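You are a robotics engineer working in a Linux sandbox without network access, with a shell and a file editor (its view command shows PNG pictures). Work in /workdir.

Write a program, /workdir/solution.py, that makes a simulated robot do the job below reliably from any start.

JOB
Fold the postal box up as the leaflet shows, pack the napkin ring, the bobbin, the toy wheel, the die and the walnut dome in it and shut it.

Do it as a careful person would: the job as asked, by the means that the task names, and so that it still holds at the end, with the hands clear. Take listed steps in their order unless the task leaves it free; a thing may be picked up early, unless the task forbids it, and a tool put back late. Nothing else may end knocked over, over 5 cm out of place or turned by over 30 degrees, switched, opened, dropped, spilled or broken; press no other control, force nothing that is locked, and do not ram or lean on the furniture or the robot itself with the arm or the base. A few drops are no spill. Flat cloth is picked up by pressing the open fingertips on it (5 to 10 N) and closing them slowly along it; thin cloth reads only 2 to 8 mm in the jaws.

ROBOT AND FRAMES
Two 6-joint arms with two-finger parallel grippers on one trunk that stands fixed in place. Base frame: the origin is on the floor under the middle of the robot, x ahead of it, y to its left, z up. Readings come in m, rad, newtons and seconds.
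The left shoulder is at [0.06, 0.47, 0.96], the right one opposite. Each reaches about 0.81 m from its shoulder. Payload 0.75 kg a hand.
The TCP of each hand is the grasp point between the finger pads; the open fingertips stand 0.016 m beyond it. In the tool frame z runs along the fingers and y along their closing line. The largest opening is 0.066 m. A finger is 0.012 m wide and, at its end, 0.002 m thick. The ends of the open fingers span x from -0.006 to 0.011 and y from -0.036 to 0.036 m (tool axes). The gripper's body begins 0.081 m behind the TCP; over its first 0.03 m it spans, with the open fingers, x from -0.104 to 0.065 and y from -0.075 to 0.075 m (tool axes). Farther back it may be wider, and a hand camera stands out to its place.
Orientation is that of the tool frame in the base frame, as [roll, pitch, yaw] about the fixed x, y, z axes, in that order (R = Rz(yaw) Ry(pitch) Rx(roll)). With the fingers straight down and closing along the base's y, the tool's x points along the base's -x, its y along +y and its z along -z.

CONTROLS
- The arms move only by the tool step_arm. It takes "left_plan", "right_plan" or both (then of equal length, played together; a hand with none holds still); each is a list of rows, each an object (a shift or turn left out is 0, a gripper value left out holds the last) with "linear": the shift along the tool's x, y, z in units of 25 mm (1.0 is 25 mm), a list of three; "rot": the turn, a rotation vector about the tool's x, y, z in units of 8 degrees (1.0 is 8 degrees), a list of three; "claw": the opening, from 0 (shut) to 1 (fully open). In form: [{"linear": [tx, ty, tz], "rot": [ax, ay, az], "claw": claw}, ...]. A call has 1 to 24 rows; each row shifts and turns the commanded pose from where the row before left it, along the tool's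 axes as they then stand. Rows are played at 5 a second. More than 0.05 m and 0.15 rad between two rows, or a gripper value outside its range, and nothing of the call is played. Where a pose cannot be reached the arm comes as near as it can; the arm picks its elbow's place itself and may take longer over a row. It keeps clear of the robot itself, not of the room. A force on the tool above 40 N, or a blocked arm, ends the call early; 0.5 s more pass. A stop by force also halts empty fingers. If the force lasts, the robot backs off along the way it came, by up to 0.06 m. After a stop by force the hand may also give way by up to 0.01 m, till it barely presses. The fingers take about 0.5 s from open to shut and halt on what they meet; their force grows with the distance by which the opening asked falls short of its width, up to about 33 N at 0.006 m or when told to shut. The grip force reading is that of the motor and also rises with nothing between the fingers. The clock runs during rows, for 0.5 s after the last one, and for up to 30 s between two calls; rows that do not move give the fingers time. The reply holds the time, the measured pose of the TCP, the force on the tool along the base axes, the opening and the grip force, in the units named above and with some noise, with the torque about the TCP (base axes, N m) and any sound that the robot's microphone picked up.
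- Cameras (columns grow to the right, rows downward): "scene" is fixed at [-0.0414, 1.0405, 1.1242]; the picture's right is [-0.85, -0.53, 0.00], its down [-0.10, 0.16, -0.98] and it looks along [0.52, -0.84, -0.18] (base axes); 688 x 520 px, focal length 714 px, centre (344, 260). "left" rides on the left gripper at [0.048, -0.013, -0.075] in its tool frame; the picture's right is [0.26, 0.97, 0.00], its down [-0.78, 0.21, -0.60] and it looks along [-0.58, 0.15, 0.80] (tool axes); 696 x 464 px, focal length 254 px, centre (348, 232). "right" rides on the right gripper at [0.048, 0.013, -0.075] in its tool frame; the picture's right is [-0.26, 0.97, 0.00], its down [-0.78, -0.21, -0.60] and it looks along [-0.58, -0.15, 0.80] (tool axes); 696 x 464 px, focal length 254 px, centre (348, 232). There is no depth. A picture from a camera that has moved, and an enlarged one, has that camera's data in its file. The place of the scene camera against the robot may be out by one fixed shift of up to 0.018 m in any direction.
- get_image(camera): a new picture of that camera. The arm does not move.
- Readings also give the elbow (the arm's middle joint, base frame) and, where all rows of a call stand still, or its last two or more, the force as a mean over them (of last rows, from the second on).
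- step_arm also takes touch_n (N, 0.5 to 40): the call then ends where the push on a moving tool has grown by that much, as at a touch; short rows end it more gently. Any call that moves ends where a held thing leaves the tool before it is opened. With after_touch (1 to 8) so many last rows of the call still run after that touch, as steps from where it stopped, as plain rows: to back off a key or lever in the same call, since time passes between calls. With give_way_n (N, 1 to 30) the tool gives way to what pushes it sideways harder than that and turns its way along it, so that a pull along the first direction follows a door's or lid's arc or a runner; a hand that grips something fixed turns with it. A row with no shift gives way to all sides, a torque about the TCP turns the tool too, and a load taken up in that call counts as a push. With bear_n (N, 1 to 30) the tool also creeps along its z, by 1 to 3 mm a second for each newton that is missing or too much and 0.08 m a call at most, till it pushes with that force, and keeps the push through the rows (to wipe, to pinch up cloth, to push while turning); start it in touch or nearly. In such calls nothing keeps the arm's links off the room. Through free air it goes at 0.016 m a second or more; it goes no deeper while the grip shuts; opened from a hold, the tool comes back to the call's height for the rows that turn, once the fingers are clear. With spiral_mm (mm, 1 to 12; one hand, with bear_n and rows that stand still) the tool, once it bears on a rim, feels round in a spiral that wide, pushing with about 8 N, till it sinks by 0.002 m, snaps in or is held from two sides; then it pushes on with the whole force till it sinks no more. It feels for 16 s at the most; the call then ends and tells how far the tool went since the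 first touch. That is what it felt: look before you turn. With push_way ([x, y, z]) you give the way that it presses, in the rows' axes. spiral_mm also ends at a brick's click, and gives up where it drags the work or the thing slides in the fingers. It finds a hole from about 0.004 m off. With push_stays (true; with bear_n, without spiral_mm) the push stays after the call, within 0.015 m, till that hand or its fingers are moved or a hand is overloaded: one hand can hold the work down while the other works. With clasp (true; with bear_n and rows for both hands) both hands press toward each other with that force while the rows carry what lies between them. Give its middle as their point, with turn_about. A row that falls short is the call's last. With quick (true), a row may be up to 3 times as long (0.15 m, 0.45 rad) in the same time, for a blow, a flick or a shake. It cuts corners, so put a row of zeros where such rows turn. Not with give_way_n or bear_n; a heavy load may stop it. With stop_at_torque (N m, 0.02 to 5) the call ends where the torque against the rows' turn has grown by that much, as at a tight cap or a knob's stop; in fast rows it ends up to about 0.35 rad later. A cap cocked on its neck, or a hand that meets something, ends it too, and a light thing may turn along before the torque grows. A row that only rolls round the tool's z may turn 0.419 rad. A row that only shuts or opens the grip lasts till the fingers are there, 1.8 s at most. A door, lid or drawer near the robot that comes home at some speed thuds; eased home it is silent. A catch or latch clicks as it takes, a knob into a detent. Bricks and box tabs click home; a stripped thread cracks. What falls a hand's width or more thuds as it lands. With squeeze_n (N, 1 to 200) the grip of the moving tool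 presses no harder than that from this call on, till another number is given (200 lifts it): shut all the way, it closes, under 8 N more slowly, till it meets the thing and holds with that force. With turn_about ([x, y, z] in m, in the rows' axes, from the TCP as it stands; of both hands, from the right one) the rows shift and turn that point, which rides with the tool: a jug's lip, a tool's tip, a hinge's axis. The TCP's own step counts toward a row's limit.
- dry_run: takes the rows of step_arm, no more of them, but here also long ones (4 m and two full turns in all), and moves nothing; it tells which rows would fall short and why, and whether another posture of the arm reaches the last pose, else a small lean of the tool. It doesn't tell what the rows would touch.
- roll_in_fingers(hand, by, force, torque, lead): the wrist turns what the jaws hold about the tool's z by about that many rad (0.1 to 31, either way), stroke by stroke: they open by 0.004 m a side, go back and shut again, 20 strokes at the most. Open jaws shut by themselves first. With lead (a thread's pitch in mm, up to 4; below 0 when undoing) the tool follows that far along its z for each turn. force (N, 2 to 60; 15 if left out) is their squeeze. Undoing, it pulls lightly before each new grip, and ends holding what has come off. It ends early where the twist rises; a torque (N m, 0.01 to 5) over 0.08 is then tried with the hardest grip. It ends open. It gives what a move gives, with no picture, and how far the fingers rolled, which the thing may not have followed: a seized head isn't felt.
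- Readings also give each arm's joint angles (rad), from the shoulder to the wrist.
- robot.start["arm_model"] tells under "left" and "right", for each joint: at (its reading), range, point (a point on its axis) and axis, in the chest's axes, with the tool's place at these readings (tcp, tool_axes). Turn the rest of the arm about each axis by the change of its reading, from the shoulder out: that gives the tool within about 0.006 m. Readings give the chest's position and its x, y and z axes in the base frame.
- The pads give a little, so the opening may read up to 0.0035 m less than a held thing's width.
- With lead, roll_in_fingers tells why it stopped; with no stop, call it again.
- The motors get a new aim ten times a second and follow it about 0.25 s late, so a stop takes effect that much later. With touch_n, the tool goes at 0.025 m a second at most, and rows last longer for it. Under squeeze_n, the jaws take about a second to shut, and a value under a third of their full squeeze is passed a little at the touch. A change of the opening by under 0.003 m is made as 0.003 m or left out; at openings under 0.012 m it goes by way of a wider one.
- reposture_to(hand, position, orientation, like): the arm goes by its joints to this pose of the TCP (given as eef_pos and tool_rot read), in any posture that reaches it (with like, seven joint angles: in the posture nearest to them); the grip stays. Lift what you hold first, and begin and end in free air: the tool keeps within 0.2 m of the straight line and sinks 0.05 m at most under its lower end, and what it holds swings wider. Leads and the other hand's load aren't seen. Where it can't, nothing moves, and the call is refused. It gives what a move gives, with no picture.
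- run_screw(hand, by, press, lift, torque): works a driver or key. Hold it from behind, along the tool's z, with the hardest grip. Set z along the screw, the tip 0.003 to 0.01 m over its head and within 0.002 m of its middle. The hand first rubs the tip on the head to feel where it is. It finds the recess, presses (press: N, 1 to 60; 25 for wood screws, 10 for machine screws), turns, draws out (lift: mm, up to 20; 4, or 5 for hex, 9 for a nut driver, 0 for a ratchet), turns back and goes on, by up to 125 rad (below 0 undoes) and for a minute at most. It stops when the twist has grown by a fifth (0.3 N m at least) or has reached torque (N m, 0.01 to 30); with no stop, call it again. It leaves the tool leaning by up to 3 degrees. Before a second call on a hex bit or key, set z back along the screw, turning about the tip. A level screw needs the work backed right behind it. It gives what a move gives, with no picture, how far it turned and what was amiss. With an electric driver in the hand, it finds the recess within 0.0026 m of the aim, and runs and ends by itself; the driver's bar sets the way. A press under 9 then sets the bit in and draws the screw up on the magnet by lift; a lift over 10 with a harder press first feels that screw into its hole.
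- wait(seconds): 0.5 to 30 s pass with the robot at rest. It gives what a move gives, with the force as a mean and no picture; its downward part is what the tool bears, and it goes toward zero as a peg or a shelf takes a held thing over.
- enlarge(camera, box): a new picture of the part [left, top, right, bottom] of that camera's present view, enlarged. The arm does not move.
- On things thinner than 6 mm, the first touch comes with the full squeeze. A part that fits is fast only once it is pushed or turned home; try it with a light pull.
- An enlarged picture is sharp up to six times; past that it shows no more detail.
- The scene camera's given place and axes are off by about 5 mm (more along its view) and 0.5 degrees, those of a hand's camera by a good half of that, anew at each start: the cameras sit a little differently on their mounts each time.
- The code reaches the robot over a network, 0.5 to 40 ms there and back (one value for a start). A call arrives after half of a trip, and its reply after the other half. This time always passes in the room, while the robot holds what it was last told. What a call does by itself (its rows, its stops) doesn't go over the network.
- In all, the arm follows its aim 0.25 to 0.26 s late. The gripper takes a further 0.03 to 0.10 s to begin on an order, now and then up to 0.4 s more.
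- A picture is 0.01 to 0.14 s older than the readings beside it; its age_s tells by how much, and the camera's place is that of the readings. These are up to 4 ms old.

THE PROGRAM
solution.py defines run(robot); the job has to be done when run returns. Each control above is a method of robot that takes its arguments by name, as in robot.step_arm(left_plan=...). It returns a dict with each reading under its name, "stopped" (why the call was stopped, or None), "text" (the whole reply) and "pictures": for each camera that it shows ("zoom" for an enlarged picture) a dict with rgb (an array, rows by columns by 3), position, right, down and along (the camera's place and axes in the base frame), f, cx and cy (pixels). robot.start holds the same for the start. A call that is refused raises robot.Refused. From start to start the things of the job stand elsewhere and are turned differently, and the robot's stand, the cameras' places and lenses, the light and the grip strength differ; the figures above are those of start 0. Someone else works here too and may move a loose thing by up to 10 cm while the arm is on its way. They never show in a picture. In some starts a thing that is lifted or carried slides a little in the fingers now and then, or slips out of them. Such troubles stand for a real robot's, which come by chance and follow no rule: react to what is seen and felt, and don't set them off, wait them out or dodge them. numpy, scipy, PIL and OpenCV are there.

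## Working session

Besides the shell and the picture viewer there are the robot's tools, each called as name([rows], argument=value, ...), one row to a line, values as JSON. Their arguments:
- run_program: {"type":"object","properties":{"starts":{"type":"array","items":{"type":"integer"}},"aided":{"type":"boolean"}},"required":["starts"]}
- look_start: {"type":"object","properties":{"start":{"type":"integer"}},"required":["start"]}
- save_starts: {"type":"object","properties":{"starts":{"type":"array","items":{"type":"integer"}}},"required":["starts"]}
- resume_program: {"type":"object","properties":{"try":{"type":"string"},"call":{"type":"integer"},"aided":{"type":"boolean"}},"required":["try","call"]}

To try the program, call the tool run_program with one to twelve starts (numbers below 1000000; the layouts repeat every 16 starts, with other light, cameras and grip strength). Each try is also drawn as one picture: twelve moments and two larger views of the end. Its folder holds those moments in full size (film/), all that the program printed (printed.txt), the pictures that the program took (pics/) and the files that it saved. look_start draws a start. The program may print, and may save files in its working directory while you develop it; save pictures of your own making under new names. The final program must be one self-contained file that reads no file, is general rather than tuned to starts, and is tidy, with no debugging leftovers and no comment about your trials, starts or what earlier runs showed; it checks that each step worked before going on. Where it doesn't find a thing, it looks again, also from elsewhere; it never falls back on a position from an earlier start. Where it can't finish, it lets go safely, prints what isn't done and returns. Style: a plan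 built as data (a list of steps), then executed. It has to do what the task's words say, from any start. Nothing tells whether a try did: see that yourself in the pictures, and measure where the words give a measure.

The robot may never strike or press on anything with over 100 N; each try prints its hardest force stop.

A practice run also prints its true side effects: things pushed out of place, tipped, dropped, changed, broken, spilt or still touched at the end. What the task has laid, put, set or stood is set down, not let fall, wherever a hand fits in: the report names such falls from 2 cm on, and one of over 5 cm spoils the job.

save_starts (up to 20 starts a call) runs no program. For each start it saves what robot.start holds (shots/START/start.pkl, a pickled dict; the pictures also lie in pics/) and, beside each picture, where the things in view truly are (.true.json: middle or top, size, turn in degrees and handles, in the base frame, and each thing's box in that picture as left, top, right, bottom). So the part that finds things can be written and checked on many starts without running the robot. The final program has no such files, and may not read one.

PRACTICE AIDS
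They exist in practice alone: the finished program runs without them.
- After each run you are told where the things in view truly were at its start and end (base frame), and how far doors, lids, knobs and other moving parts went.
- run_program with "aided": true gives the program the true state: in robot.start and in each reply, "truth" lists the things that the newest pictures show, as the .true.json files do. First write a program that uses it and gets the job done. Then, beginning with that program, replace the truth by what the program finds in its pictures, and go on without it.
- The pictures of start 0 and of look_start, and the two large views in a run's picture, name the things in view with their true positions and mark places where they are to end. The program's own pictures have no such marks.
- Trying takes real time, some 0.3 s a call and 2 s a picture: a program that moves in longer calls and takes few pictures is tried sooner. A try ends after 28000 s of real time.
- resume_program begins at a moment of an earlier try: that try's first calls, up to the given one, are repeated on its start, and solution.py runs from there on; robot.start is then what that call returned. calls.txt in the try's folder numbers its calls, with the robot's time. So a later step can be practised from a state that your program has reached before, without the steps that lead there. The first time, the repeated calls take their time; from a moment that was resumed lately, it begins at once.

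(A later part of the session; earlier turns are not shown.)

```bash
cd /workdir && cat src/e_space.py src/f_world.py
```

```text
# ---------------------------------------------------------------- room for the arms
# A solid is (centre, axes, half sizes, radius of its upright corners).

HAND_BLOCKS = [((-20, 20), (-75, 75), (88, 125)),               # x, y and distance from the fingertips, mm: rail,
               ((20, 65), (-25, 25), (88, 125)),                # hand camera,
               ((-75, -20), (-35, 35), (100, 130)),             # bracket,
               ((-120, -75), (-30, 30), (110, 155)),            # its end
               ((-35, 35), (-35, 35), (125, 216))]              # and wrist


def block(low, high, R=np.eye(3), origin=np.zeros(3), corner=0.0):
    low, high = np.array(low, float), np.array(high, float)
    return origin + R @ (low + high) / 2, R, np.abs(high - low) / 2, corner


def hand_points(step):
    grids = [np.meshgrid(*[np.linspace(a, b, int(np.ceil((b - a) / step)) + 1) for a, b in spans])
             for spans in HAND_BLOCKS]
    return (np.vstack([np.stack(g, -1).reshape(-1, 3) for g in grids]) * [1, 1, -1] + [0, 0, 16]) * MM


def finger_points(finger, heights):
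    """Points round a shut finger (1 or -1 along the tool's y) at so many mm from its tip."""
    return np.array([(x, finger * y, 16 - h) for h in heights
                     for x in (max(-21, -2 - 0.36 * h), 2.7, min(18, 7.6 + 0.2 * h))
                     for y in (0.1 * h + 0.01, min(25, 2.7 + 0.43 * h))]) * MM


BODY, CORNERS = hand_points(22), hand_points(76)
FINGERS = np.vstack([finger_points(finger, range(0, 89, 8)) for finger in (1, -1)])
FINGER_CORNERS = [72 * s + 6 * h + k for s in (0, 1) for h in (0, 2, 4, 6, 8, 11) for k in (1, 5)]
ROBOT = [block((-0.3, -0.61, 0.78), (0.183, 0.61, 0.846))]
ROBOT += [block((-0.03, y - 0.09, 0.84), (0.15, y + 0.09, 0.93), corner=0.09) for y in (0.47, -0.47)]


def placed(pts, p, R):
    """Points of the tool frame at each of many tool poses."""
    return p[..., None, :] + pts @ np.swapaxes(R, -1, -2)


def fingers_at(p, R, opening):
    return placed(FINGERS + np.sign(FINGERS) * Y_ * np.asarray(opening)[..., None, None] / 2, p, R)


def distance(pts, solids):
    """How far each point is from the nearest solid; below 0 inside one."""
    if pts.size > 60000:                                        # small batches stay in the processor's cache
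        batches = np.array_split(pts.reshape(-1, 3), pts.size // 48000 + 1)
        return np.concatenate([distance(batch, solids) for batch in batches]).reshape(pts.shape[:-1])
    flat = np.ascontiguousarray(pts.reshape(-1, 3).T, "f4")
    least = np.ones(flat.shape[1], "f4")
    for centre, R, half, corner in solids:
        edge = np.float32(half - [corner, corner, 0])[:, None]
        x, y, z = np.abs(np.float32(R.T) @ flat - np.float32(centre @ R)[:, None]) - edge
        across = np.maximum(x, y)
        if corner:
            across = np.hypot(np.maximum(x, 0), np.maximum(y, 0)) + np.minimum(across, 0) - corner
        least = np.minimum(least, np.maximum(across, z))
    return least.reshape(pts.shape[:-1])


def hand_solids(p, R, opening):
    fingers = ((-21, 18), (-opening / MM / 2 - 22, opening / MM / 2 + 22), (30, 88))
    tips = ((-12, 13), (-opening / MM / 2 - 12, opening / MM / 2 + 12), (0, 30))
    return [block(*((np.array(spans).T * [1, 1, -1] + [0, 0, 16]) * MM), R, p)
            for spans in [*HAND_BLOCKS, fingers, tips]]


def panel_solids(angles, thick, skip=()):
    """The panels that stand off the table, in the box frame."""
    solids = []
    for name, (R, t) in panel_frames(angles).items():
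        poly = PANELS[name]["poly"]
        if name not in skip and (poly @ R[2, :2] + t[2]).max() > 6 * MM:
            solids.append(block((*poly.min(0), -thick), (*poly.max(0), thick), R, t))
    return solids


def link_points(hand, q, p, R):
    """Points along the middle of the forearm and the upper arm."""
    waist, lift = q[..., 0] * (-1 if hand == "left" else 1), q[..., 1]
    out = 0.06 * np.cos(lift) + 0.3 * np.sin(lift)
    elbow = np.stack([out * np.cos(waist), out * np.sin(waist), 0.3 * np.cos(lift) - 0.06 * np.sin(lift)], -1)
    wrist = p - 0.2 * R[..., 2] - shoulder(hand)
    pts = [elbow + (wrist - elbow) * t for t in np.linspace(0, 1, 7)] + [elbow * 0.8, elbow * 0.6]
    return shoulder(hand) + np.stack(pts, -2)


def lifted(q, lift):
    """A posture changed by as much of a lift as keeps the wrist clear of the waist's axis."""
    for share in (1, 0.75, 0.5, 0.25, 0):
        _, upper, elbow, *_ = higher = q + share * lift
        if 0.06 * np.cos(upper) + 0.3 * (np.sin(upper) + np.sin(upper + elbow)) > 0.15:
            break
    return higher


def joint_margin(q):
    """How far a run of postures stays from the joints' ends and from where the arm is straight, rad."""
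    low, high = np.array([-2.9, -1.6, 0.42, -2.9, 0.22, -2.95]), np.array([2.9, 1.15, 2.9, 2.9, 2.1, 2.95])
    margin = (np.minimum(q - low, high - q) * [1, 2, 1, 1, 1, 1]).min((-1, -2))
    leap = np.abs(np.diff(q, axis=-2)).max((-1, -2), initial=0)
    return np.where(leap < 2.2, np.nan_to_num(margin, nan=-1), -1)


def tool_at(at, along, closing, finger=0, opening=0.0):
    """The pose (p, R, opening) that puts a fingertip, or the point between the tips, at a place."""
    R = axes(np.array(along, float), np.array(closing, float))
    return np.array(at, float) - R @ (TIP + Y_ * finger * opening / 2), R, opening


def level(angle):
    return np.array([np.cos(angle), np.sin(angle), 0.0])


def leaning(angle, towards):
    """The direction of the fingers when the hand leans by an angle towards a level direction."""
    return -UP * np.cos(angle) - towards * np.sin(angle)


def raised(pose, by):
    return (pose[0] + UP * by, *pose[1:])


class Way:
    """One way to do a step: the poses that the hand passes (box frame), its cost and its own figures."""

    def __init__(self, poses, cost, support=(), **figures):
        self.cost = cost
        self.support = np.array(support, float).reshape(-1, 3)  # points that need the table under them
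        self.p, self.R, self.opening = (np.array(part) for part in zip(*poses))
        self.role = None                                        # which hand it is for: "left", "front" and so on
        self.helpers = []                                       # for each task of the other hand: its ways, and which suit
        self.body = placed(BODY, self.p, self.R).astype("f4")
        self.fingers = fingers_at(self.p, self.R, self.opening).astype("f4")
        self.outline = np.vstack([*placed(CORNERS, self.p, self.R), *self.fingers[:, FINGER_CORNERS]])
        self.last = np.vstack([self.body[-1, ::3], self.fingers[-1, FINGER_CORNERS]])
        self.__dict__.update(figures)

    def pose(self, k):
        return self.p[k], self.R[k], self.opening[k]

    def room(self, solids, for_fingers=()):
        """The least gap of the hand's body to the table and to solids, and of its fingers to others."""
        return min(self.body[..., 2].min() - 8 * MM, distance(self.body, solids).min(),
                   distance(self.fingers, for_fingers).min())

    def held_by(self, role, holders, during=slice(None), allowed=True):
        """Give the other hand a task, to be done in one of those ways that these poses keep clear of."""
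        mine = [solid for k in np.arange(len(self.p))[during] for solid in hand_solids(*self.pose(k))]
        theirs = np.reshape([holder.last for holder in holders], (-1, *self.last.shape))
        near = cKDTree(self.p[during] - 0.1 * self.R[during, :, 2]).query(theirs[:, ::4])[0].min(1) < 0.19
        near[near] = distance(theirs[near], mine).min(1, initial=1) < 12 * MM
        self.role, self.helpers = role, [*self.helpers, (holders, np.flatnonzero(~near & allowed))]
        return self


# ---------------------------------------------------------------- what the robot knows

LOCAL = np.r_[[0.7 * MM] * 3, [0.2 * DEG] * 3]                  # pose error that changes from place to place
ARM_ERRORS = np.r_[np.array([1.2, 0.6, 0.9, 3.5, 2, 3]) * DEG, [1 * MM] * 3, [2.5 * MM] * 3, LOCAL]
HANDS = ("left", "right")
SIGHT = unit([-0.13, 0, 1])                                     # where a hand camera sees clear of the fingers
ITEMS = {"napkin ring": (42, 28), "bobbin": (34, 32), "toy wheel": (41, 20), "die": (30, 30),
         "walnut dome": (40, 28)}                               # width and height, mm


def arm_covariance(hand):
    """The covariance of an arm's errors. Its joints' offsets turn the hand far more than they shift it."""
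    P, J = np.diag(ARM_ERRORS ** 2), forward(hand, np.array([0.7, 0.6, 1.4, 0, 1.1, 0.7]))[2][:3]
    shift = np.c_[J, np.zeros((3, 12))]
    return P - P @ shift.T @ np.linalg.solve(shift @ P @ shift.T + np.eye(3) * (5 * MM) ** 2, shift @ P)


def box_frame(place):
    """Origin and axes of the box frame for a place (x, y, heading), or for many."""
    x, y, heading = np.moveaxis(np.asarray(place, float), -1, 0)
    c, s, zero = np.cos(heading), np.sin(heading), 0 * x
    B = np.stack([np.stack(row, -1) for row in ((c, -s, zero), (s, c, zero), (zero, zero, zero + 1))], -2)
    return np.stack([x, y, zero + TABLE + HALF], -1), B


def rest_pose(hand):
    return tool_at(np.r_[shoulder(hand)[:2] + (0.22, 0), 1.08], -UP, Y_, 0, OPEN)


def item_solid(name, at, floor=TABLE):
    width, height = np.array(ITEMS[name]) * MM
    radius = width / 2 * (1.35 if name == "die" else 1)
    return block((-radius, -radius, 0), (radius, radius, height), origin=np.r_[at[:2], floor], corner=radius)


def spreads(angles, free, spread):
    """How far each panel may be from where it is believed to be."""
    loose = {NAMES[k] for name in free for k in CARRIED[name]} | {name for name in angles if abs(angles[name]) > 4 * DEG}
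    return np.array([spread if name in free else 4 if "ear" in name and PANELS[name]["parent"] in loose else
                     1.2 if name in loose else 0.4 for name in NAMES[1:]]) * DEG


class World:
    """The arms, the box and the things round it; one filter follows the arms' errors and the box's place."""

    def __init__(self, robot):
        self.robot = robot
        self.x = np.zeros(39)
        self.P = block_diag(*map(arm_covariance, HANDS), np.zeros((3, 3)))
        self.arms = {hand: Arm(robot, hand, self.x[18 * k:18 * k + 18]) for k, hand in enumerate(HANDS)}
        self.arms["left"].other, self.arms["right"].other = self.arms["right"], self.arms["left"]
        self.angles = dict.fromkeys(NAMES[1:], 0.0)
        self.table = None                                       # the top as a solid
        self.fixed = list(ROBOT)                                # solids to keep clear of
        self.items = {}                                         # x, y and turn of each thing that lies on the table
        self.packed = {}                                        # the same of each that lies in the box

    @property
    def place(self):
        return self.x[36:]

    def to_base(self, pose):
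        t, B = box_frame(self.place)
        return (t + B @ pose[0], B @ pose[1], *pose[2:])

    def to_box(self, pose):
        t, B = box_frame(self.place)
        return ((pose[0] - t) @ B, B.T @ pose[1], *pose[2:])

    def point_in_box(self, at):
        t, B = box_frame(self.place)
        return (at - t) @ B

    def boxed(self, at):
        """Whether a place of the table lies between the box's four walls."""
        return self.angles["front wall"] > 60 * DEG and np.abs(self.point_in_box(np.r_[at[:2], 0])[:2]).max() < 0.078

    def disturbed(self, shift=5 * MM, spin=2 * DEG):
        """The box may have moved by about so much."""
        self.P[36:, 36:] += np.diag([shift, shift, spin]) ** 2

    def shift(self, place):
        """The box, and what is in it, has gone to another place."""
        local = {name: self.point_in_box(np.r_[at[:2], 0]) for name, at in self.packed.items()}
        self.place[:] = place
        for name, at in local.items():
            self.packed[name][:2] = self.to_base((at, np.eye(3)))[0][:2]

    def camera(self, hand, pose=None):
        """Where a hand's camera is, or would be at a pose of the tool."""
        arm = self.arms[hand]
        p, R = pose[:2] if pose else arm.pose()
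        return p + R @ arm.mount[0], R @ arm.mount[1]

    def picture(self, hand):
        return self.robot.get_image(camera=hand)["pictures"][hand]

    def fit(self, hand, view, angles, free=(), spread=8):
        """Fit the card's silhouette in a hand's picture. Gives the fit and what the filter needs to take it in."""
        arm, k = self.arms[hand], 18 * HANDS.index(hand)
        keep, arm.travel, near = np.exp(-arm.travel / 0.7), 0.0, slice(k + 12, k + 18)
        self.x[near] *= keep
        self.P[near] *= keep
        self.P[:, near] *= keep
        self.P[near, near] += np.diag(LOCAL ** 2) * (1 - keep ** 2)
        (p, R), (t, B), c = arm.pose(), box_frame(self.place), self.camera(hand)[0]
        H, lever = np.zeros((6, 39)), np.eye(6)
        lever[:3, 3:] = -skew(c - p)
        H[:, k:k + 6], H[:, near] = lever @ forward(hand, arm.q)[2], lever
        H[:3, k + 6:k + 9], H[:3, k + 9:k + 12] = R, np.eye(3)
        H[0, 36] = H[1, 37] = H[5, 38] = -1
        H[:3, 38] = -cross(UP, c - t)
        H = np.vstack([B.T @ H[:3], B.T @ H[3:]])
        prior = np.diag(np.r_[np.zeros(6), spreads(angles, free, spread)] ** 2)
        prior[:6, :6] = S = H @ self.P @ H.T + np.diag([0.2 * MM] * 3 + [0.05 * DEG] * 3) ** 2
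        fit = view.fit(*self.to_box(self.camera(hand)), angles, prior)
        return fit and dict(fit, gain=self.P @ H.T @ np.linalg.inv(S), prior=S)

    def take_in(self, fit):
        self.x += fit["gain"] @ fit["x"][:6]
        self.P -= fit["gain"] @ (fit["prior"] - fit["cov"][:6, :6]) @ fit["gain"].T
        self.angles = fit["angles"]

    # ---- moves in free air

    def obstacles(self, hand, but=None, arms=True, thick=4 * MM):
        """All solids that this arm has to keep clear of; with no thickness given to the card, the box is left out."""
        t, B = box_frame(self.place)
        solids = [(t + B @ c, B @ R, half, 0) for c, R, half, _ in panel_solids(self.angles, thick)]
        solids = self.fixed + (solids + [item_solid(*item) for item in self.packed.items()]) * (thick > 0)
        solids += [item_solid(name, at) for name, at in self.items.items() if name != but]
        return solids + self.other_arm(hand) * arms

    def other_arm(self, hand):
        other = self.arms[hand].other
        links = link_points(other.hand, other.q, *other.pose())
        return [block(at - 0.035, at + 0.035) for at in links] + hand_solids(*other.pose(), other.width)

    def crowded(self, hand, pose):
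        """Whether the other arm is in the way of a hand that goes to this pose."""
        return distance(placed(BODY, *pose[:2]), self.other_arm(hand)).min() < 0.05

    def gaps(self, hand, p, R, opening):
        """How far the arm stays from everything at each of these tool poses."""
        solids = self.obstacles(hand)
        pts = np.concatenate([placed(BODY, p, R), fingers_at(p, R, opening)], -2)
        links = link_points(hand, np.nan_to_num(self.arms[hand].joints_for(p, R)), p, R)
        return np.minimum(np.minimum(distance(pts, solids), pts[..., 2] - TABLE).min(-1),
                          distance(links, solids).min(-1) - 0.035)

    def travel(self, hand, pose):
        """Bring a hand to a pose (p, R, opening) of the base frame, over whatever stands between."""
        arm = self.arms[hand]
        start, end = arm.goal, arm.joints_for(*pose[:2])
        if np.isnan(end).any():
            raise Failed(f"out of the {hand} arm's reach")
        best = None
        for up in (0, 0.12, 0.25, 0.4, 0.6, 0.85):
            for back in (0, 0.35, 0.7)[:3 if up else 1]:
                lift = up * np.array([0, -1, back, 0, 0.3 * back, 0])
                corners = np.array([start, lifted(start, lift), lifted(end, lift), end])
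                qs = np.vstack([np.linspace(a, b, int(np.abs(b - a).max() / 0.06) + 2)
                                for a, b in zip(corners, corners[1:])])
                p, R = (np.array(part) for part in zip(*map(arm.pose, qs)))
                gaps = self.gaps(hand, p, R, max(arm.width, pose[2]))
                ends = np.min([gaps[k] + 0.3 * np.linalg.norm(p - p[k], axis=1) + 0.015 * np.abs(qs - qs[k]).max(1)
                               for k in (0, -1)], 0)
                short = (np.minimum(ends - 3 * MM, 35 * MM) - gaps).max()
                if best is None or short < best[0] - 2 * MM:
                    best = short, gaps.min() - min(gaps[0], gaps[-1], 0), corners[1:]
            if best[0] <= 0:
                break
        if best[1] < -2 * MM:
            raise Failed(f"the {hand} arm has no free way")
        arm.swing(best[2], pose[2])

    def passage(self, hand, name, start, end, lowest=0.0):
        """Poses that carry a thing between two holds, round the raised lid and no higher than need be, to a least height."""
        arm, solids = self.arms[hand], self.obstacles(hand, name, arms=False)
        (p0, R0), (p1, R1), ups = start, end, np.array([15, 30, 46, 62]) * MM
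        spin = wrap(np.arctan2(*(R1 @ R0.T)[1::-1, 0]))
        tip0, tip1, ts = p0 + R0 @ TIP, p1 + R1 @ TIP, np.linspace(0, 1, 25)[:, None]
        side, best = cross(UP, unit(tip1 - tip0 + 1e-6)), (-9, None)
        for bulge, whole in product((0, 0.06, -0.06, 0.12, -0.12, 0.2, -0.2), (0, -np.sign(spin))):
            tips = tip0 + (tip1 - tip0) * ts + side * bulge * np.sin(np.pi * ts)
            R = box_frame(ts * UP * (spin + 2 * np.pi * whole))[1] @ R0
            p = tips - R @ TIP + ups[:, None, None] * UP
            load = tips * [1, 1, 0] + (TABLE + ups[:, None, None] + 0.034) * UP
            gaps = np.min([distance(placed(BODY, p, R), solids).min(2) - 0.012, distance(load, solids) - 0.034,
                           distance(fingers_at(p, R, ITEMS[name][0] * MM), solids).min(2) - 0.005], 0)
            k = np.minimum(gaps, 0.005).argmax(0)
            k[-1] = max(k[-1], np.searchsorted(ups, lowest))
            k = np.max([np.pad(k, 2, "edge")[n:n + len(k)] for n in range(5)], 0), np.arange(len(k))
            q = arm.joints_for(p[k], R)
            if joint_margin(q) > -0.05 and np.abs(q[-1] - arm.joints_for(p[k][-1], R1)).max() < 0.1:
                score = min(gaps[k].min(), 0.004) - 0.01 * abs(bulge) - 0.002 * abs(whole)
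                best = max(best, (score, list(zip(p[k], R))), key=lambda option: option[0])
            if best[0] > 0.003:
                break
        return best[1] if best[0] > -0.012 else None

    def ferry(self, hand, name, start, end, lowest):
        poses = self.passage(hand, name, start, end, lowest)
        if not poses:
            raise Failed(f"there is no way to carry the {name}")
        self.arms[hand].move(poses[:1], step=8 * MM, rest=0)
        self.arms[hand].move(poses[2::2], step=25 * MM, spin=8 * DEG, free=True)

    def rest(self, hand):
        """Draw an arm back over the robot's deck."""
        if np.linalg.norm(self.arms[hand].pose()[0] - rest_pose(hand)[0]) > 0.03:
            self.travel(hand, rest_pose(hand))

    def vantages(self, hand, target, reach, tilts, lowest=0.0):
        """Tool poses from which a hand's camera sees a point from so far, with how far the joints have to go."""
        arm = self.arms[hand]
        sights = [leaning(tilt * DEG, level(side * DEG)) for tilt in tilts for side in range(0, 360, 30 if tilt else 360)]
        clear = axes(SIGHT, arm.mount[1][:, 0]).T
        R = np.array([axes(sight, level(yaw * DEG)) @ clear for sight in sights for yaw in range(0, 360, 20)])
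        p = target - reach * R @ SIGHT - R @ arm.mount[0]
        q = arm.joints_for(p, R)
        far = (np.abs(q - arm.goal) * [1, 1, 1, 0.5, 0.5, 0.5]).max(1)
        i = np.flatnonzero((joint_margin(q[:, None]) > 0.08) & (p[:, 2] > lowest))
        i = i[self.gaps(hand, p[i], R[i], OPEN) > 0.025] if len(i) else i
        return [((p[k], R[k], OPEN), far[k]) for k in i[np.argsort(far[i])]]

    # ---- looking at the box

    def explain(self, hand, view, free, spread):
        """The better of two fits: from the believed angles, and from those that cover most of the card."""
        fit = self.fit(hand, view, self.angles, free, spread)
        if free and (spread > 5 or not (fit and fit["sound"])):
            camera = (fit["c"], fit["R"]) if fit and fit["sound"] else self.to_box(self.camera(hand))
            angles = view.scan(*camera, fit["angles"] if fit and fit["sound"] else self.angles, list(free))
            other = self.fit(hand, view, angles, free, 8)
            if other and (not fit or (other["sound"], other["cover"] - 150) > (fit["sound"], fit["cover"])):
                return other
        return fit

    def match(self, hand, view, free=(), spread=8, searches=((0.04, 9), (0.14, 45))):
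        """Take in what a picture shows of the box, searching for it if need be. Tells whether it was made out."""
        fit, kept = self.explain(hand, view, free, spread), (self.place.copy(), self.P.copy())
        for span, swing in searches:
            if fit and fit["sound"]:
                break
            score, place = search_box(view, *self.camera(hand), self.angles, kept[0], span, swing)
            if score > 0.25:
                self.shift(place)
                self.disturbed(12 * MM, 4 * DEG)
                fit = self.explain(hand, view, free, spread)
                if not (fit and fit["sound"] and fit["count"] > 70):
                    self.shift(kept[0])
                    fit, self.P = None, kept[1].copy()
        seen(self, hand, fit, free)
        if fit and fit["sound"]:
            self.take_in(fit)
        return bool(fit and fit["sound"])

    def look(self, hand, free=(), held=()):
        """Check and refine the box's place from where the hand is; held are the bodies in its fingers."""
        view, was = View(self.picture(hand)), self.place.copy()
        view.hide(grown(view.drawn(*self.camera(hand), held), 10))
        if not self.match(hand, view, free, 3):
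            card, ground = view.cover(*self.to_box(self.camera(hand)), self.angles)
            if ground > 0.2 * card + 1000:
                raise Moved("the box is not where it was")
        if np.linalg.norm((self.place - was) * [1, 1, 0.15]) > 0.022:
            raise Moved("the box has moved")

    def viewpoints(self, hand, free):
        """Poses to see the box from, first those that tell most about its place and these panels' angles."""
        arm, options, (t, B) = self.arms[hand], [], box_frame(self.place)
        sprung = {**self.angles, "back wall": 45 * DEG, "lid": 25 * DEG}         # a lid that has not stayed shut
        states = [self.angles] + [sprung] * ("lid" in free and bool(self.packed))
        watched = np.isin(EDGE_PANEL, CARRIED[free[-1]] if free else range(8))
        pts = np.vstack([edge_points(angles, watched)[0] for angles in states])
        screens = [((c - t) @ B, B.T @ R, *size) for c, R, *size in self.fixed + self.other_arm(hand)]
        sweep = [block((-0.3, -0.08, 0), (0.1, 0.08, 0.22), B, t)] * ("lid" in free)
        for reach in (0.24, 0.32):
            near = self.vantages(hand, t + B @ pts.mean(0) * 0.8, reach, (0, 18, 36, 52), TABLE + 0.11)
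            near = [(pose, far) for pose, far in near if distance(fingers_at(*pose), sweep).min() > 0][:130]
            for pose, far in near[:10] + near[10::3]:
                camera = self.to_box(self.camera(hand, pose))
                options.append((sum(arm.view.doubt(*camera, angles, free, screens) for angles in states) + 0.8 * far, pose))
        return sorted(options, key=lambda option: option[0])

    def inspect(self, hand, free=()):
        """Measure the box's place and these panels' angles, from elsewhere and with the other hand if need be."""
        tried = []
        for attempt, hand in enumerate([hand, hand, self.arms[hand].other.hand, hand]):
            if attempt:
                self.rest(self.arms[hand].other.hand)
            if attempt == 3:
                self.rest(hand)
                self.search_scene()
            options = [option for option in self.viewpoints(hand, free)
                       if all(np.linalg.norm(option[1][0] - at) > 0.1 for at in tried[-2:] * (attempt < 3))]
            if options:
                self.travel(hand, options[0][1])
                tried.append(options[0][1][0])
                believed = self.angles                          # a view chosen for quite other angles is not trusted
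                if measure(self, hand, free, options[0][0]) and (
                        attempt or all(abs(self.angles[name] - believed[name]) < 20 * DEG for name in free)):
                    return
        raise Failed("the box can't be made out")

    def search_scene(self):
        """Find the box anew with the scene camera."""
        view = View(self.picture("scene"))
        score, place = search_box(view, *stated_camera(view.pic), self.angles, self.place, 0.9, 180)
        if score < 0.2:
            raise Failed("the box is not to be seen")
        self.shift(place)
        self.disturbed(40 * MM, 8 * DEG)
```

```bash
cd /workdir && cat src/l_plan.py src/m_run.py; cat /tmp/cl2.py
```

```text
# ---------------------------------------------------------------- where the box has to lie for each step

ENOUGH = 0.15                                                   # the least score at which a way is taken


def fitness(way, hand, places, world, solids):
    """How well a hand can go a way with the box at each place; 1 is ample room in the joints and all round."""
    t, B = box_frame(places)
    fit = np.full(len(places), -1.0)
    wrists = placed(way.p - 0.2 * way.R[..., 2], t, B) - shoulder(hand)
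    i = np.flatnonzero((wrists ** 2).sum(2).max(1) < 0.602 ** 2)
    if len(i):
        p, R = placed(way.p, t[i], B[i]), B[i, None] @ way.R
        q = inverse(hand, p, R)
        fit[i] = np.minimum(joint_margin(q) / 0.12, -distance(placed(way.support, t[i], B[i]), [world.table]).max(1) / 0.012)
        p, R, q, i = (part[fit[i] > 0] for part in (p, R, q, i))
    if len(i):
        gaps = np.minimum(distance(placed(way.outline, t[i], B[i]), solids).min(1),
                          distance(link_points(hand, q, p, R), solids).min((1, 2)) - 0.035)
        fit[i] = np.minimum(fit[i], gaps / 0.015)
    return np.minimum(fit, 1.3) - way.cost


def best_ways(ways, places, world, solids):
    """For each place the best score, and the numbers of that way, of its hand and of the other hand's ways."""
    front = int(level(world.place[2]) @ (shoulder("right") - shoulder("left")) > 0)
    best, choice, known = np.full(len(places), -1.0), np.zeros((len(places), 4), int), {}
    for k in np.argsort([way.cost for way in ways]):
        way = ways[k]
        if not all(len(suit) for _, suit in way.helpers):
            continue
        for h in {None: (0, 1), "left": (0,), "right": (1,), "front": (front,), "back": (1 - front,)}[way.role]:
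            i = np.flatnonzero(best < 1.3 - way.cost)
            score, picked = fitness(way, HANDS[h], places[i], world, solids), np.tile([k, h, 0, 0], (len(i), 1))
            for n, (holders, suit) in enumerate(way.helpers):
                if (h, n) not in known:
                    known[h, n] = np.array([fitness(other, HANDS[1 - h], places, world, solids) for other in holders])
                scores = known[h, n][suit][:, i]
                score, picked[:, 2 + n] = np.minimum(score, scores.max(0)) + 0.01 * score, suit[scores.argmax(0)]
            better = score > best[i]
            best[i[better]], choice[i[better]] = score[better], picked[better]
    return best, choice


def chosen(ways, choice):
    way = ways[choice[0]]
    way.hand, way.holders = HANDS[choice[1]], [holders[k] for (holders, _), k in zip(way.helpers, choice[2:])]
    for holder in way.holders:
        holder.hand = HANDS[1 - choice[1]]
    return way


def card_points(angles):
    """Points along the card's cut edges and over its panels, box frame."""
    frames = panel_frames(angles)
    grid = np.array(list(product(np.arange(-320, 180, 30), np.arange(-120, 121, 30)))) * MM
    return np.vstack([edge_points(angles, slice(None, None, 6))[0]] + [
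        grid[inside(PANELS[name]["poly"], grid)] @ R[:, :2].T + t for name, (R, t) in frames.items()])


def lying(stages, places, world):
    """How well the card lies at each place, at all these angles: clear of what stands round it, its base on the table."""
    t, B = box_frame(places)
    over = distance(placed(np.c_[PANELS["base"]["poly"], np.zeros(4)], t, B), [world.table]).max(1)
    pts = np.unique(np.vstack([card_points(angles) for angles in stages]).round(4), axis=0)
    return np.minimum(distance(placed(pts, t, B), world.fixed).min(1) / 0.012, 0.95 - over / 0.07)


def stages_of(step, angles):
    """The card's angles before a step, half way and after it."""
    after = step.result(angles)
    return [angles, {name: (angles[name] + after[name]) / 2 for name in angles}, after]


def low_points(angles, ways=()):
    """Where the card and the hands come as low as the things stand, box frame."""
    pts = np.vstack([card_points(angles), *(way.outline for way in ways)])
    return pts[pts[:, 2] < 0.042]


class Planner:
    """Chooses a place of the box for each step, gets it there, and clears the things out of its way."""

    def __init__(self, world):
        self.world, self.known, self.tables, self.reaches = world, {}, {}, {}
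        self.passed_on, self.failed = set(), []
        centre, axes_of, half, _ = world.table

        def grid(margin, *steps):
            spans = (np.arange(margin - size, size - margin, step) for size, step in zip(half, steps))
            return centre[:2] + np.array(list(product(*spans))) @ axes_of[:2, :2].T

        square = np.arctan2(*axes_of[1::-1, 0])
        square += np.pi * (abs(wrap(square - world.place[2])) > np.pi / 2)
        headings = {round(wrap(square + a * DEG - world.place[2]) / (4 * DEG)) for a in (-20, -10, 0, 10, 20)}
        places = np.array([(*spot, world.place[2] + k * 4 * DEG) for spot in grid(0.05, 0.02, 0.012) for k in headings])
        far = np.array([np.linalg.norm(places[:, :2] - shoulder(hand)[:2], axis=1) for hand in HANDS])
        near = (far.min(0) < 0.7) & (far.max(0) < 0.9)
        self.places = places[near & (lying([dict.fromkeys(NAMES[1:], 90 * DEG)], places, world) > 0.45)]
        spots = grid(0.04, 0.02, 0.02)
        free = distance(np.c_[spots, np.full(len(spots), TABLE + 0.045)], world.fixed) > 0.045
        self.spots = spots[free & (np.linalg.norm(spots - world.place[:2] - 0.25 * level(square)[:2], axis=1) < 0.45)]

    def ways(self, step, angles):
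        key = step, *(round(a / (6 * DEG)) for a in angles.values())
            self.known[key] = step.ways(angles)
            for way in self.known[key]:
                way.cost += sum(0.15 for failed, R in self.failed if failed is step and np.abs(way.R[1] - R).max() < 0.08)

    def distrust(self, step, way):
        """Prefer other ways to one that has failed."""
        self.failed.append((step, way.R[1]))
        self.known, self.tables = ({key: value for key, value in kept.items() if key[0] is not step}
                                   for kept in (self.known, self.tables))

    def scores(self, step, angles, places, slack=0.0):
        """The step's ways, with the best score and the choice among them at each place."""
        ways, lies = self.ways(step, angles), lying(stages_of(step, angles), places, self.world) + slack
        score, choice = np.full(len(lies), -1.0), np.zeros((len(lies), 4), int)
        if isinstance(step, Pack):
            score = step.scores(self.world, ways, angles, places) if step.name in self.world.items else lies
        else:
            score[lies > 0], choice[lies > 0] = best_ways(ways, places[lies > 0], self.world, self.world.fixed)
        return ways, np.minimum(score, lies), choice

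    def room_left(self, ways, choice, angles, places, names):
        """How far the card and the hand stay from each of these things, at each place."""
        t, B = box_frame(places)
        at = np.einsum("kni,nij->nkj", np.array([self.world.items[name] for name in names]).reshape(-1, 1, 3) - t, B)
        gaps = cKDTree(low_points(angles)[:, :2]).query(at[..., :2])[0]
        for k in np.unique(choice[:, 0]):
            pts, i = ways[k].outline[ways[k].outline[:, 2] < 0.042, :2], choice[:, 0] == k
            gaps[i] = np.minimum(gaps[i], cKDTree(pts).query(at[i, :, :2])[0])
        return gaps

    def route(self, steps, stuck=(), drags=0):
        """For each step a place of the box, the way that suits there, the card's angles and the cost."""
        world, places, names = self.world, np.vstack([self.world.place, self.places]), list(self.world.items)
        moved = np.array(list(product((0, 1), repeat=len(names))), bool).reshape(2 ** len(names), -1)
        value = (0.4 * moved.sum(1) ** 2 + moved @ [50 * (name in stuck) for name in names])[:, None]
        apart, spin = cdist(places[:, :2], places[:, :2]), cdist(places[:, 2:], places[:, 2:])
        efforts = np.where(spin <= 1.8 * apart, 0.8 + 2 * apart + spin, 30).astype("f4") * ~np.eye(len(places), dtype=bool)
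        last = np.zeros(1, int)
        angles, stages, stay, loaded = world.angles, [], True, bool(world.packed)
        for step in steps:
            key = step, *(at.tobytes() for at in world.items.values() if isinstance(step, Pack))
            if key not in self.tables:
                self.tables[key] = angles, *self.scores(step, angles, self.places)
            planned, ways, score, choice = self.tables[key]
            here = self.scores(step, planned if stages else angles, places[:1], 0.5) if stay else (ways, [-1], choice[:1])
            score, choice, stay = np.r_[here[1], score], np.vstack([here[2], choice]), here[1][0] > ENOUGH
            i = np.flatnonzero(score >= min(ENOUGH, score.max()))
            cost = np.where(score[i] > ENOUGH, (1.3 - np.minimum(score[i], 1.3)) ** 3, 20)
            gaps = np.vstack([self.room_left(w, choice[k], angles, places[k], names) + slack
                              for w, k, slack in ((here[0], i[i == 0], 0.008), (ways, i[i > 0], 0))])
            moving = efforts[i][:, last] * np.float32(1 + loaded + max(drags - 1, 0) * (not stages))
            before = np.array([(moving + row).argmin(1) for row in value.astype("f4")])
            value = np.take_along_axis(value, before, 1) + moving[np.arange(len(i)), before]
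            value += cost + 40 * (~moved @ (gaps < 0.04).T)
            stages.append((i, before, cost, (here[0], ways), choice, angles))
            angles, last = step.result(angles), i
            if isinstance(step, Pack):
                moved, loaded = moved | (np.array(names) == step.name), True
        (subset, k), route = np.unravel_index(value.argmin(), value.shape), []
        for i, before, cost, ways, choice, angles in stages[::-1]:
            route.insert(0, (places[i[k]], ways[int(i[k] > 0)], choice[i[k]], angles, cost[k]))
            k = before[subset, k]
        return route

    def taken(self, route):
        """The table's ground that the card and the low parts of the hands need along a route."""
        last = self.world.place
        pts = [placed(low_points(self.world.angles), *box_frame(last))]
        for place, ways, choice, angles, _ in route:
            pts.append(placed(low_points(angles, [ways[choice[0]]]), *box_frame(place)))
            between = np.linspace(last, place, int(np.linalg.norm((place - last)[:2]) / 0.03) + 2)[1:-1]
            pts += list(placed(low_points(angles), *box_frame(between)))
            last = place
        return cKDTree(np.vstack(pts)[:, :2])

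    def reach(self, hand, lean):
        """How well a hand, at a lean, can hold a thing on each spot of the bare table."""
        if (hand, lean) not in self.reaches:
            p, R = holding("walnut dome", self.spots, lean, YAWS)
            score = np.minimum(joint_margin(inverse(hand, p, R)[..., None, :]) / 0.12, 1.3)
            i, j = np.nonzero(score > 0)
            score[i, j] = np.minimum(score[i, j], distance(placed(CORNERS, p[i, j], R[j]), self.world.fixed).min(1) / 0.02)
            self.reaches[hand, lean] = score.max(1) - (lean / 75) ** 2
        return self.reaches[hand, lean]

    def free_spots(self, name, ground):
        others = np.array([at[:2] for other, at in self.world.items.items() if other != name] + [(9, 9)])
        return (np.linalg.norm(self.spots[:, None] - others, axis=2).min(1) > 0.068) & (ground.query(self.spots)[0] > 0.048)

    def stand(self, name, merit, onward):
        """Stand a thing on the spot of the highest merit that it can be brought to and taken on from."""
        world, best = self.world, (0, None)
        options, was = picks(world, name), world.items[name]
        can = np.max([np.minimum(score.max(), self.reach(*key)) for key, (score, _) in options.items()] + [0 * merit], 0)
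        merit = np.where((can > 0) & (merit > 0), merit + np.minimum(can, 0.6), 0) - np.linalg.norm(self.spots - was[:2], axis=1)
        for k in np.argsort(-merit)[:40]:
            choice = merit[k] > 0 and best[0] < 0.5 and transport(world, name, options, self.spots[k])
            if choice:
                world.items[name] = np.r_[self.spots[k], choice[4]]
                best = max(best, (min(choice[0], onward()), k), key=lambda option: option[0])
                world.items[name] = was
        return best[1] is not None and carry(world, name, self.spots[best[1]])

    def park(self, name, route, packing):
        """Stand a thing off a route's ground, best where it is handy for packing, or else where the other hand can take it."""
        def easily():
            now = max((score.max() - abs(lean) / 150 for (_, lean), (score, _) in picks(self.world, name).items()), default=0)
            return max(now / 5, min(now, self.scores(packing[0], packing[1][3], packing[1][0][None])[1][0]))

        ground = self.taken(route)
        keys, free = list(product(HANDS, LEANS)), self.free_spots(name, ground)
        handy = np.max([self.reach(*key) - abs(key[1]) / 100 for key in keys], 0) * free
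        if self.stand(name, handy, easily):
            return True
        if name in self.passed_on:
            return False
        self.passed_on.add(name)
        tried = picks(self.world, name)
        onward = np.max([np.minimum(self.reach(*key), np.minimum(self.reach(*key), handy).max())
                         for key in keys if key not in tried] + [0 * handy], 0)
        return self.stand(name, onward * self.free_spots(name, self.taken([])), easily)

    def bring_nearer(self, name, to):
        """Stand a thing where a hand can take it on to a place in the box."""
        def onward():
            return (transport(world, name, picks(world, name), to, floor) or [0])[0]

        world, floor = self.world, TABLE + 2 * HALF
        merit = np.max([np.minimum(self.reach(hand, lean), hold_scores(
            world, hand, name, to, lean, YAWS, ITEMS[name][0] * MM + 0.008, floor).max()) for hand, lean in product(HANDS, LEANS)], 0)
        return self.stand(name, merit * self.free_spots(name, self.taken([])), onward)

    def drag(self, to):
        """Press both fingertips on the card and slide it to a place, or as far that way as a hand can, if any can."""
        world, ways = self.world, []
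        start, walls = world.place.copy(), panel_solids(world.angles, 5 * MM)
        held = [item_solid(name, np.r_[world.point_in_box(np.r_[at[:2], 0])[:2]], HALF) for name, at in world.packed.items()]
        spots = [(u, v) for u in (0, 35, -35) for v in (0, 35, -35)]
        if bend(world.angles, "back wall") < 3:
            spots += [(-180, 0), (-240, 0)]
        for (u, v), yaw, lean, opening in product(spots, range(0, 360, 45), (0, 15, -15, 30, -30, 42, -42), (56, 8)):
            if opening > 8 or held:
                R = axes(-UP, level(yaw * DEG)) @ turn(Y_ * lean * DEG)
                at = np.array([u, v, 1.5 + 4.8 * abs(sin(lean))]) * MM
                pose = at - R @ TIP, R, opening * MM
                tips = [at * [1, 1, 0] + s * R[:, 1] * opening * MM / 2 for s in (1, -1)]
                way = Way([raised(pose, 0.06), pose], (lean / 60) ** 2 + np.hypot(u + 40, v) / 900 + (opening < 56) / 4, tips)
                if way.room(walls, walls + held) > 0:
                    ways.append(way)
        across = world.table[1][:2, 1]
        sideways = np.r_[across * ((to - start)[:2] @ across), 0]
        for corner in (to, start + sideways, to - sideways):
            path = np.linspace(start, corner, 7)
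            lies = lying([world.angles], path, world)
            if lies.min() > min(lies[0], lies[-1], 0.6) - 0.2 and np.linalg.norm((corner - start)[:2]) > 0.01:
                break
        else:
            path = np.linspace(start, to, 7)
        solids = world.fixed + [item_solid(*item) for item in world.items.items()]
        scores = np.array([[np.minimum.accumulate(fitness(way, hand, path, world, solids)) for hand in HANDS] for way in ways])
        if not ways or scores[..., 1].max() <= ENOUGH:
            return False
        merit = np.where(scores > ENOUGH, scores + np.arange(7), -1)[..., 1:]
        k, h, far = np.unravel_index(merit.argmax(), merit.shape)
        self.slide(ways[k], world.arms[HANDS[h]], path[far + 1])
        return True

    def slide(self, way, arm, end):
        world, start = self.world, self.world.place.copy()
        world.rest(HANDS[arm.hand == "left"])
        world.travel(arm.hand, world.to_base(way.pose(0)))
        world.look(arm.hand)
        if np.linalg.norm((world.place - start)[:2]) > 0.025:
            return
        start = world.place.copy()
        pose = world.to_base(way.pose(1))
        arm.move([raised(pose, 10 * MM)], step=12 * MM, free=True)
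        arm.move([pose], step=4 * MM, rest=0)
        arm.bear(pose, 12)
        first, length = arm.tip(), np.linalg.norm((end - start)[:2])
        pull = np.r_[unit((end - start)[:2]), 0] * 4
        for part in np.array_split(np.linspace(start, end, int(length / 0.01) + 5)[1:], int(length / 0.06) + 1):
            arm.press([(t + B @ way.p[1], B @ way.R[1]) for t, B in zip(*box_frame(part))], 12, step=14 * MM, shove=pull)
            note(world, arm, "drag")
        share = (arm.tip() - first)[:2] @ (end - start)[:2] / length ** 2
        p, R = arm.pose()
        arm.move([(p + UP * 0.015, R), (p + UP * 0.08, R, OPEN)], step=15 * MM)
        world.shift(start + (end - start) * np.clip(share, 0, 1.1))
        world.disturbed(4 * MM + 0.05 * length, 3 * DEG)
        world.inspect(arm.hand)

    def prepare(self, steps):
        """Make the first of these steps possible, and give the way to do it."""
        world, stuck, drags = self.world, set(), 0
        for _ in range(16):
            route = self.route(steps, stuck, drags)
            if not drags and (route[0][0] != world.place).any():            # go by the card's angles as they have turned out
                self.tables = {key: table for key, table in self.tables.items()
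                               if key[0] is not steps[0] or table[1] is self.ways(steps[0], world.angles)}
                route = self.route(steps, stuck)
            place, ways, choice, _, cost = route[0]
            report(world, route)
            if cost > 10:
                raise Failed("there is no place for the box where the hands can do this")
            now, moving = self.taken(route[:1]), (place != world.place).any()
            in_way = [name for name, at in world.items.items() if now.query(at[:2])[0] < 0.03 + 0.008 * moving
                      and name not in stuck and (moving or not isinstance(steps[0], Pack))]
            if in_way:
                in_way.sort(key=lambda name: -max((score.max() for score, _ in picks(world, name).values()), default=0))
                packing = {step.name: (step, stage) for step, stage in zip(steps, route) if isinstance(step, Pack)}
                stuck = set() if any(self.park(name, route, packing[name]) for name in in_way) else stuck | set(in_way)
            elif not moving:
                return chosen(ways, choice)
            elif self.drag(place):
                drags += 1
            else:
                ways, score, choice = self.scores(steps[0], world.angles, world.place[None], 0.5)
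                if score[0] <= 0:
                    raise Failed("no hand can slide the box")
                return chosen(ways, choice[0])
        raise Failed("the box could not be brought into place")


# ---------------------------------------------------------------- the job

def make_plan():
    plan = [Fold(f"{side} side", *angles) for side in ("right", "left") for angles in ((24, 30), (55, 68), (84, 89, True))]
    plan += [Ear(f"{side} {end} ear") for end in ("front", "back") for side in ("right", "left")]
    plan += [Fold("inner wall", 16, 21), Bend("inner wall", 40, 54), Fold("inner wall", 74, 84, True)]
    plan += [Bend("front wall", 13, 21), Lock()]
    plan += [Fold(f"{side} lid wing", *angles) for side in ("right", "left") for angles in ((50, 68), (88, 94, True))]
    plan += [Fold("lid flap", 25, 54, True), Fold("lid flap", 50, 56, True)]
    return plan + [Lift(), Raise(), *map(Pack, ITEMS), Shut(), Home()]


def let_go(world):
    """After a mishap: take the weight off, open the fingers and lift the hands clear, a pinning hand last."""
    for arm in sorted(world.arms.values(), key=lambda arm: abs(arm.width - 4 * MM) < MM):
        p, R = arm.pose()
        if arm.load or arm.tip()[2] > TABLE + 0.1 and world.gaps(arm.hand, p[None], R[None], arm.width)[0] > 0.01:
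            continue
        back = unit(UP - R[:, 2])
        try:
            arm.opening = arm.width if arm.squeeze < 5 else arm.opening
            arm.move([(p + UP * 4 * MM, R)])
            arm.grip(min(OPEN, arm.width + 0.014 * (arm.squeeze > 2)), squeeze_n=200)
            arm.move([(p + back * 0.03, R), (p + back * 0.05 + UP * 0.035, R)], step=12 * MM)
        except (Failed, world.robot.Refused):
            with suppress(Failed, world.robot.Refused):
                arm.grip(min(OPEN, arm.width + 0.014 * (arm.squeeze > 2)), squeeze_n=200)
                arm.swing(arm.q - [0, 0.2, 0, 0, 0, 0])


def take_stock(world, step):
    """Find out anew how the box and the things lie."""
    let_go(world)
    world.disturbed(15 * MM, 6 * DEG)
    near, far = sorted(HANDS, key=lambda hand: np.linalg.norm(world.arms[hand].tip()[:2] - world.place[:2]))
    world.rest(far)
    world.inspect(near, step.panels)
    if world.items:
        find_items(world, list(world.items))


def carry_out(world, planner, steps):
    """Do the first of these steps, and try again till the pictures show it done."""
    step, tries, unsure = steps[0], 0.0, False
    while unsure or not step.done(world):
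        if tries >= step.tries + unsure:
            raise Failed(f"could not {step.what}")
        way = None
        try:
            if unsure:
                take_stock(world, step)
                unsure = False
                continue
            way = planner.prepare(steps)
            if way.role is None:
                world.rest(HANDS[way.hand == "left"])
            step.do(world, way, *[planner] * isinstance(step, Pack))
            tries += 1
        except (Failed, world.robot.Refused) as trouble:
            print(f"Trying to {step.what}: {trouble}.")
            tries, unsure = tries + getattr(trouble, "weight", 1), True
            if way and not isinstance(trouble, Moved):
                planner.distrust(step, way)


def run(robot):
    world, plan = World(robot), make_plan()
    try:
        survey(world)
        planner = Planner(world)
        while plan:
            carry_out(world, planner, plan)
            del plan[0]
        print("The box is folded, packed and shut.")
    except (Failed, robot.Refused) as trouble:
        print(f"Giving up: {trouble}. Not done: {'; '.join(step.what for step in plan)}.")
        let_go(world)
    for hand in HANDS:
        with suppress(Failed, robot.Refused):
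            world.rest(hand)
import sys; sys.path.insert(0,'/workdir/dev')
from at import *
w,k,true=at_mark('104_start14',588)
P=Planner(w); step=Lock()
ways,score,choice=P.scores(step,w.angles,w.place[None],.5); way=chosen(ways,choice[0]); pr=way.holders[1]
print(score,way.hand,way.jaws.at,way.jaws.flip,way.jaws.lean,pr.p[1],pr.R[1].round(2),len(way.helpers[1][1]))
w,k,true=at_call('104_start14',588,618)
w.angles={**step.result(w.angles),"wall top": 48 * DEG, "inner wall": 120 * DEG}
arm=w.arms['right']; print('start',arm.pose()[0],arm.pose()[1].round(2))
def detail(p,R):
    q=arm.joints_for(p,R); o=w.other_arm('right'); pts=np.vstack([placed(BODY,p,R),fingers_at(p,R,.004)])
    return round(distance(pts,o[:9]).min()/MM),round(distance(pts,o[9:]).min()/MM),round(distance(link_points('right',q,p,R),o).min()/MM-35)
for up in (0,.02,.04,.06,.08,.1,.12):
    p,R,_=w.to_base(raised(pr.pose(1),up)); print(up,p.round(3),detail(p,R))
for h in way.helpers[1][1]:
    pr=way.helpers[1][0][h]; f=fitness(pr,'right',w.place[None],w,w.fixed)[0]
    if f>0: print(h,round(f,2),(pr.p[1]/MM).round(),pr.R[1][:,2].round(2),pr.R[1][:,0].round(2),[detail(*w.to_base(raised(pr.pose(1),up))[:2]) for up in (0,.03,.06,.1)])
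```

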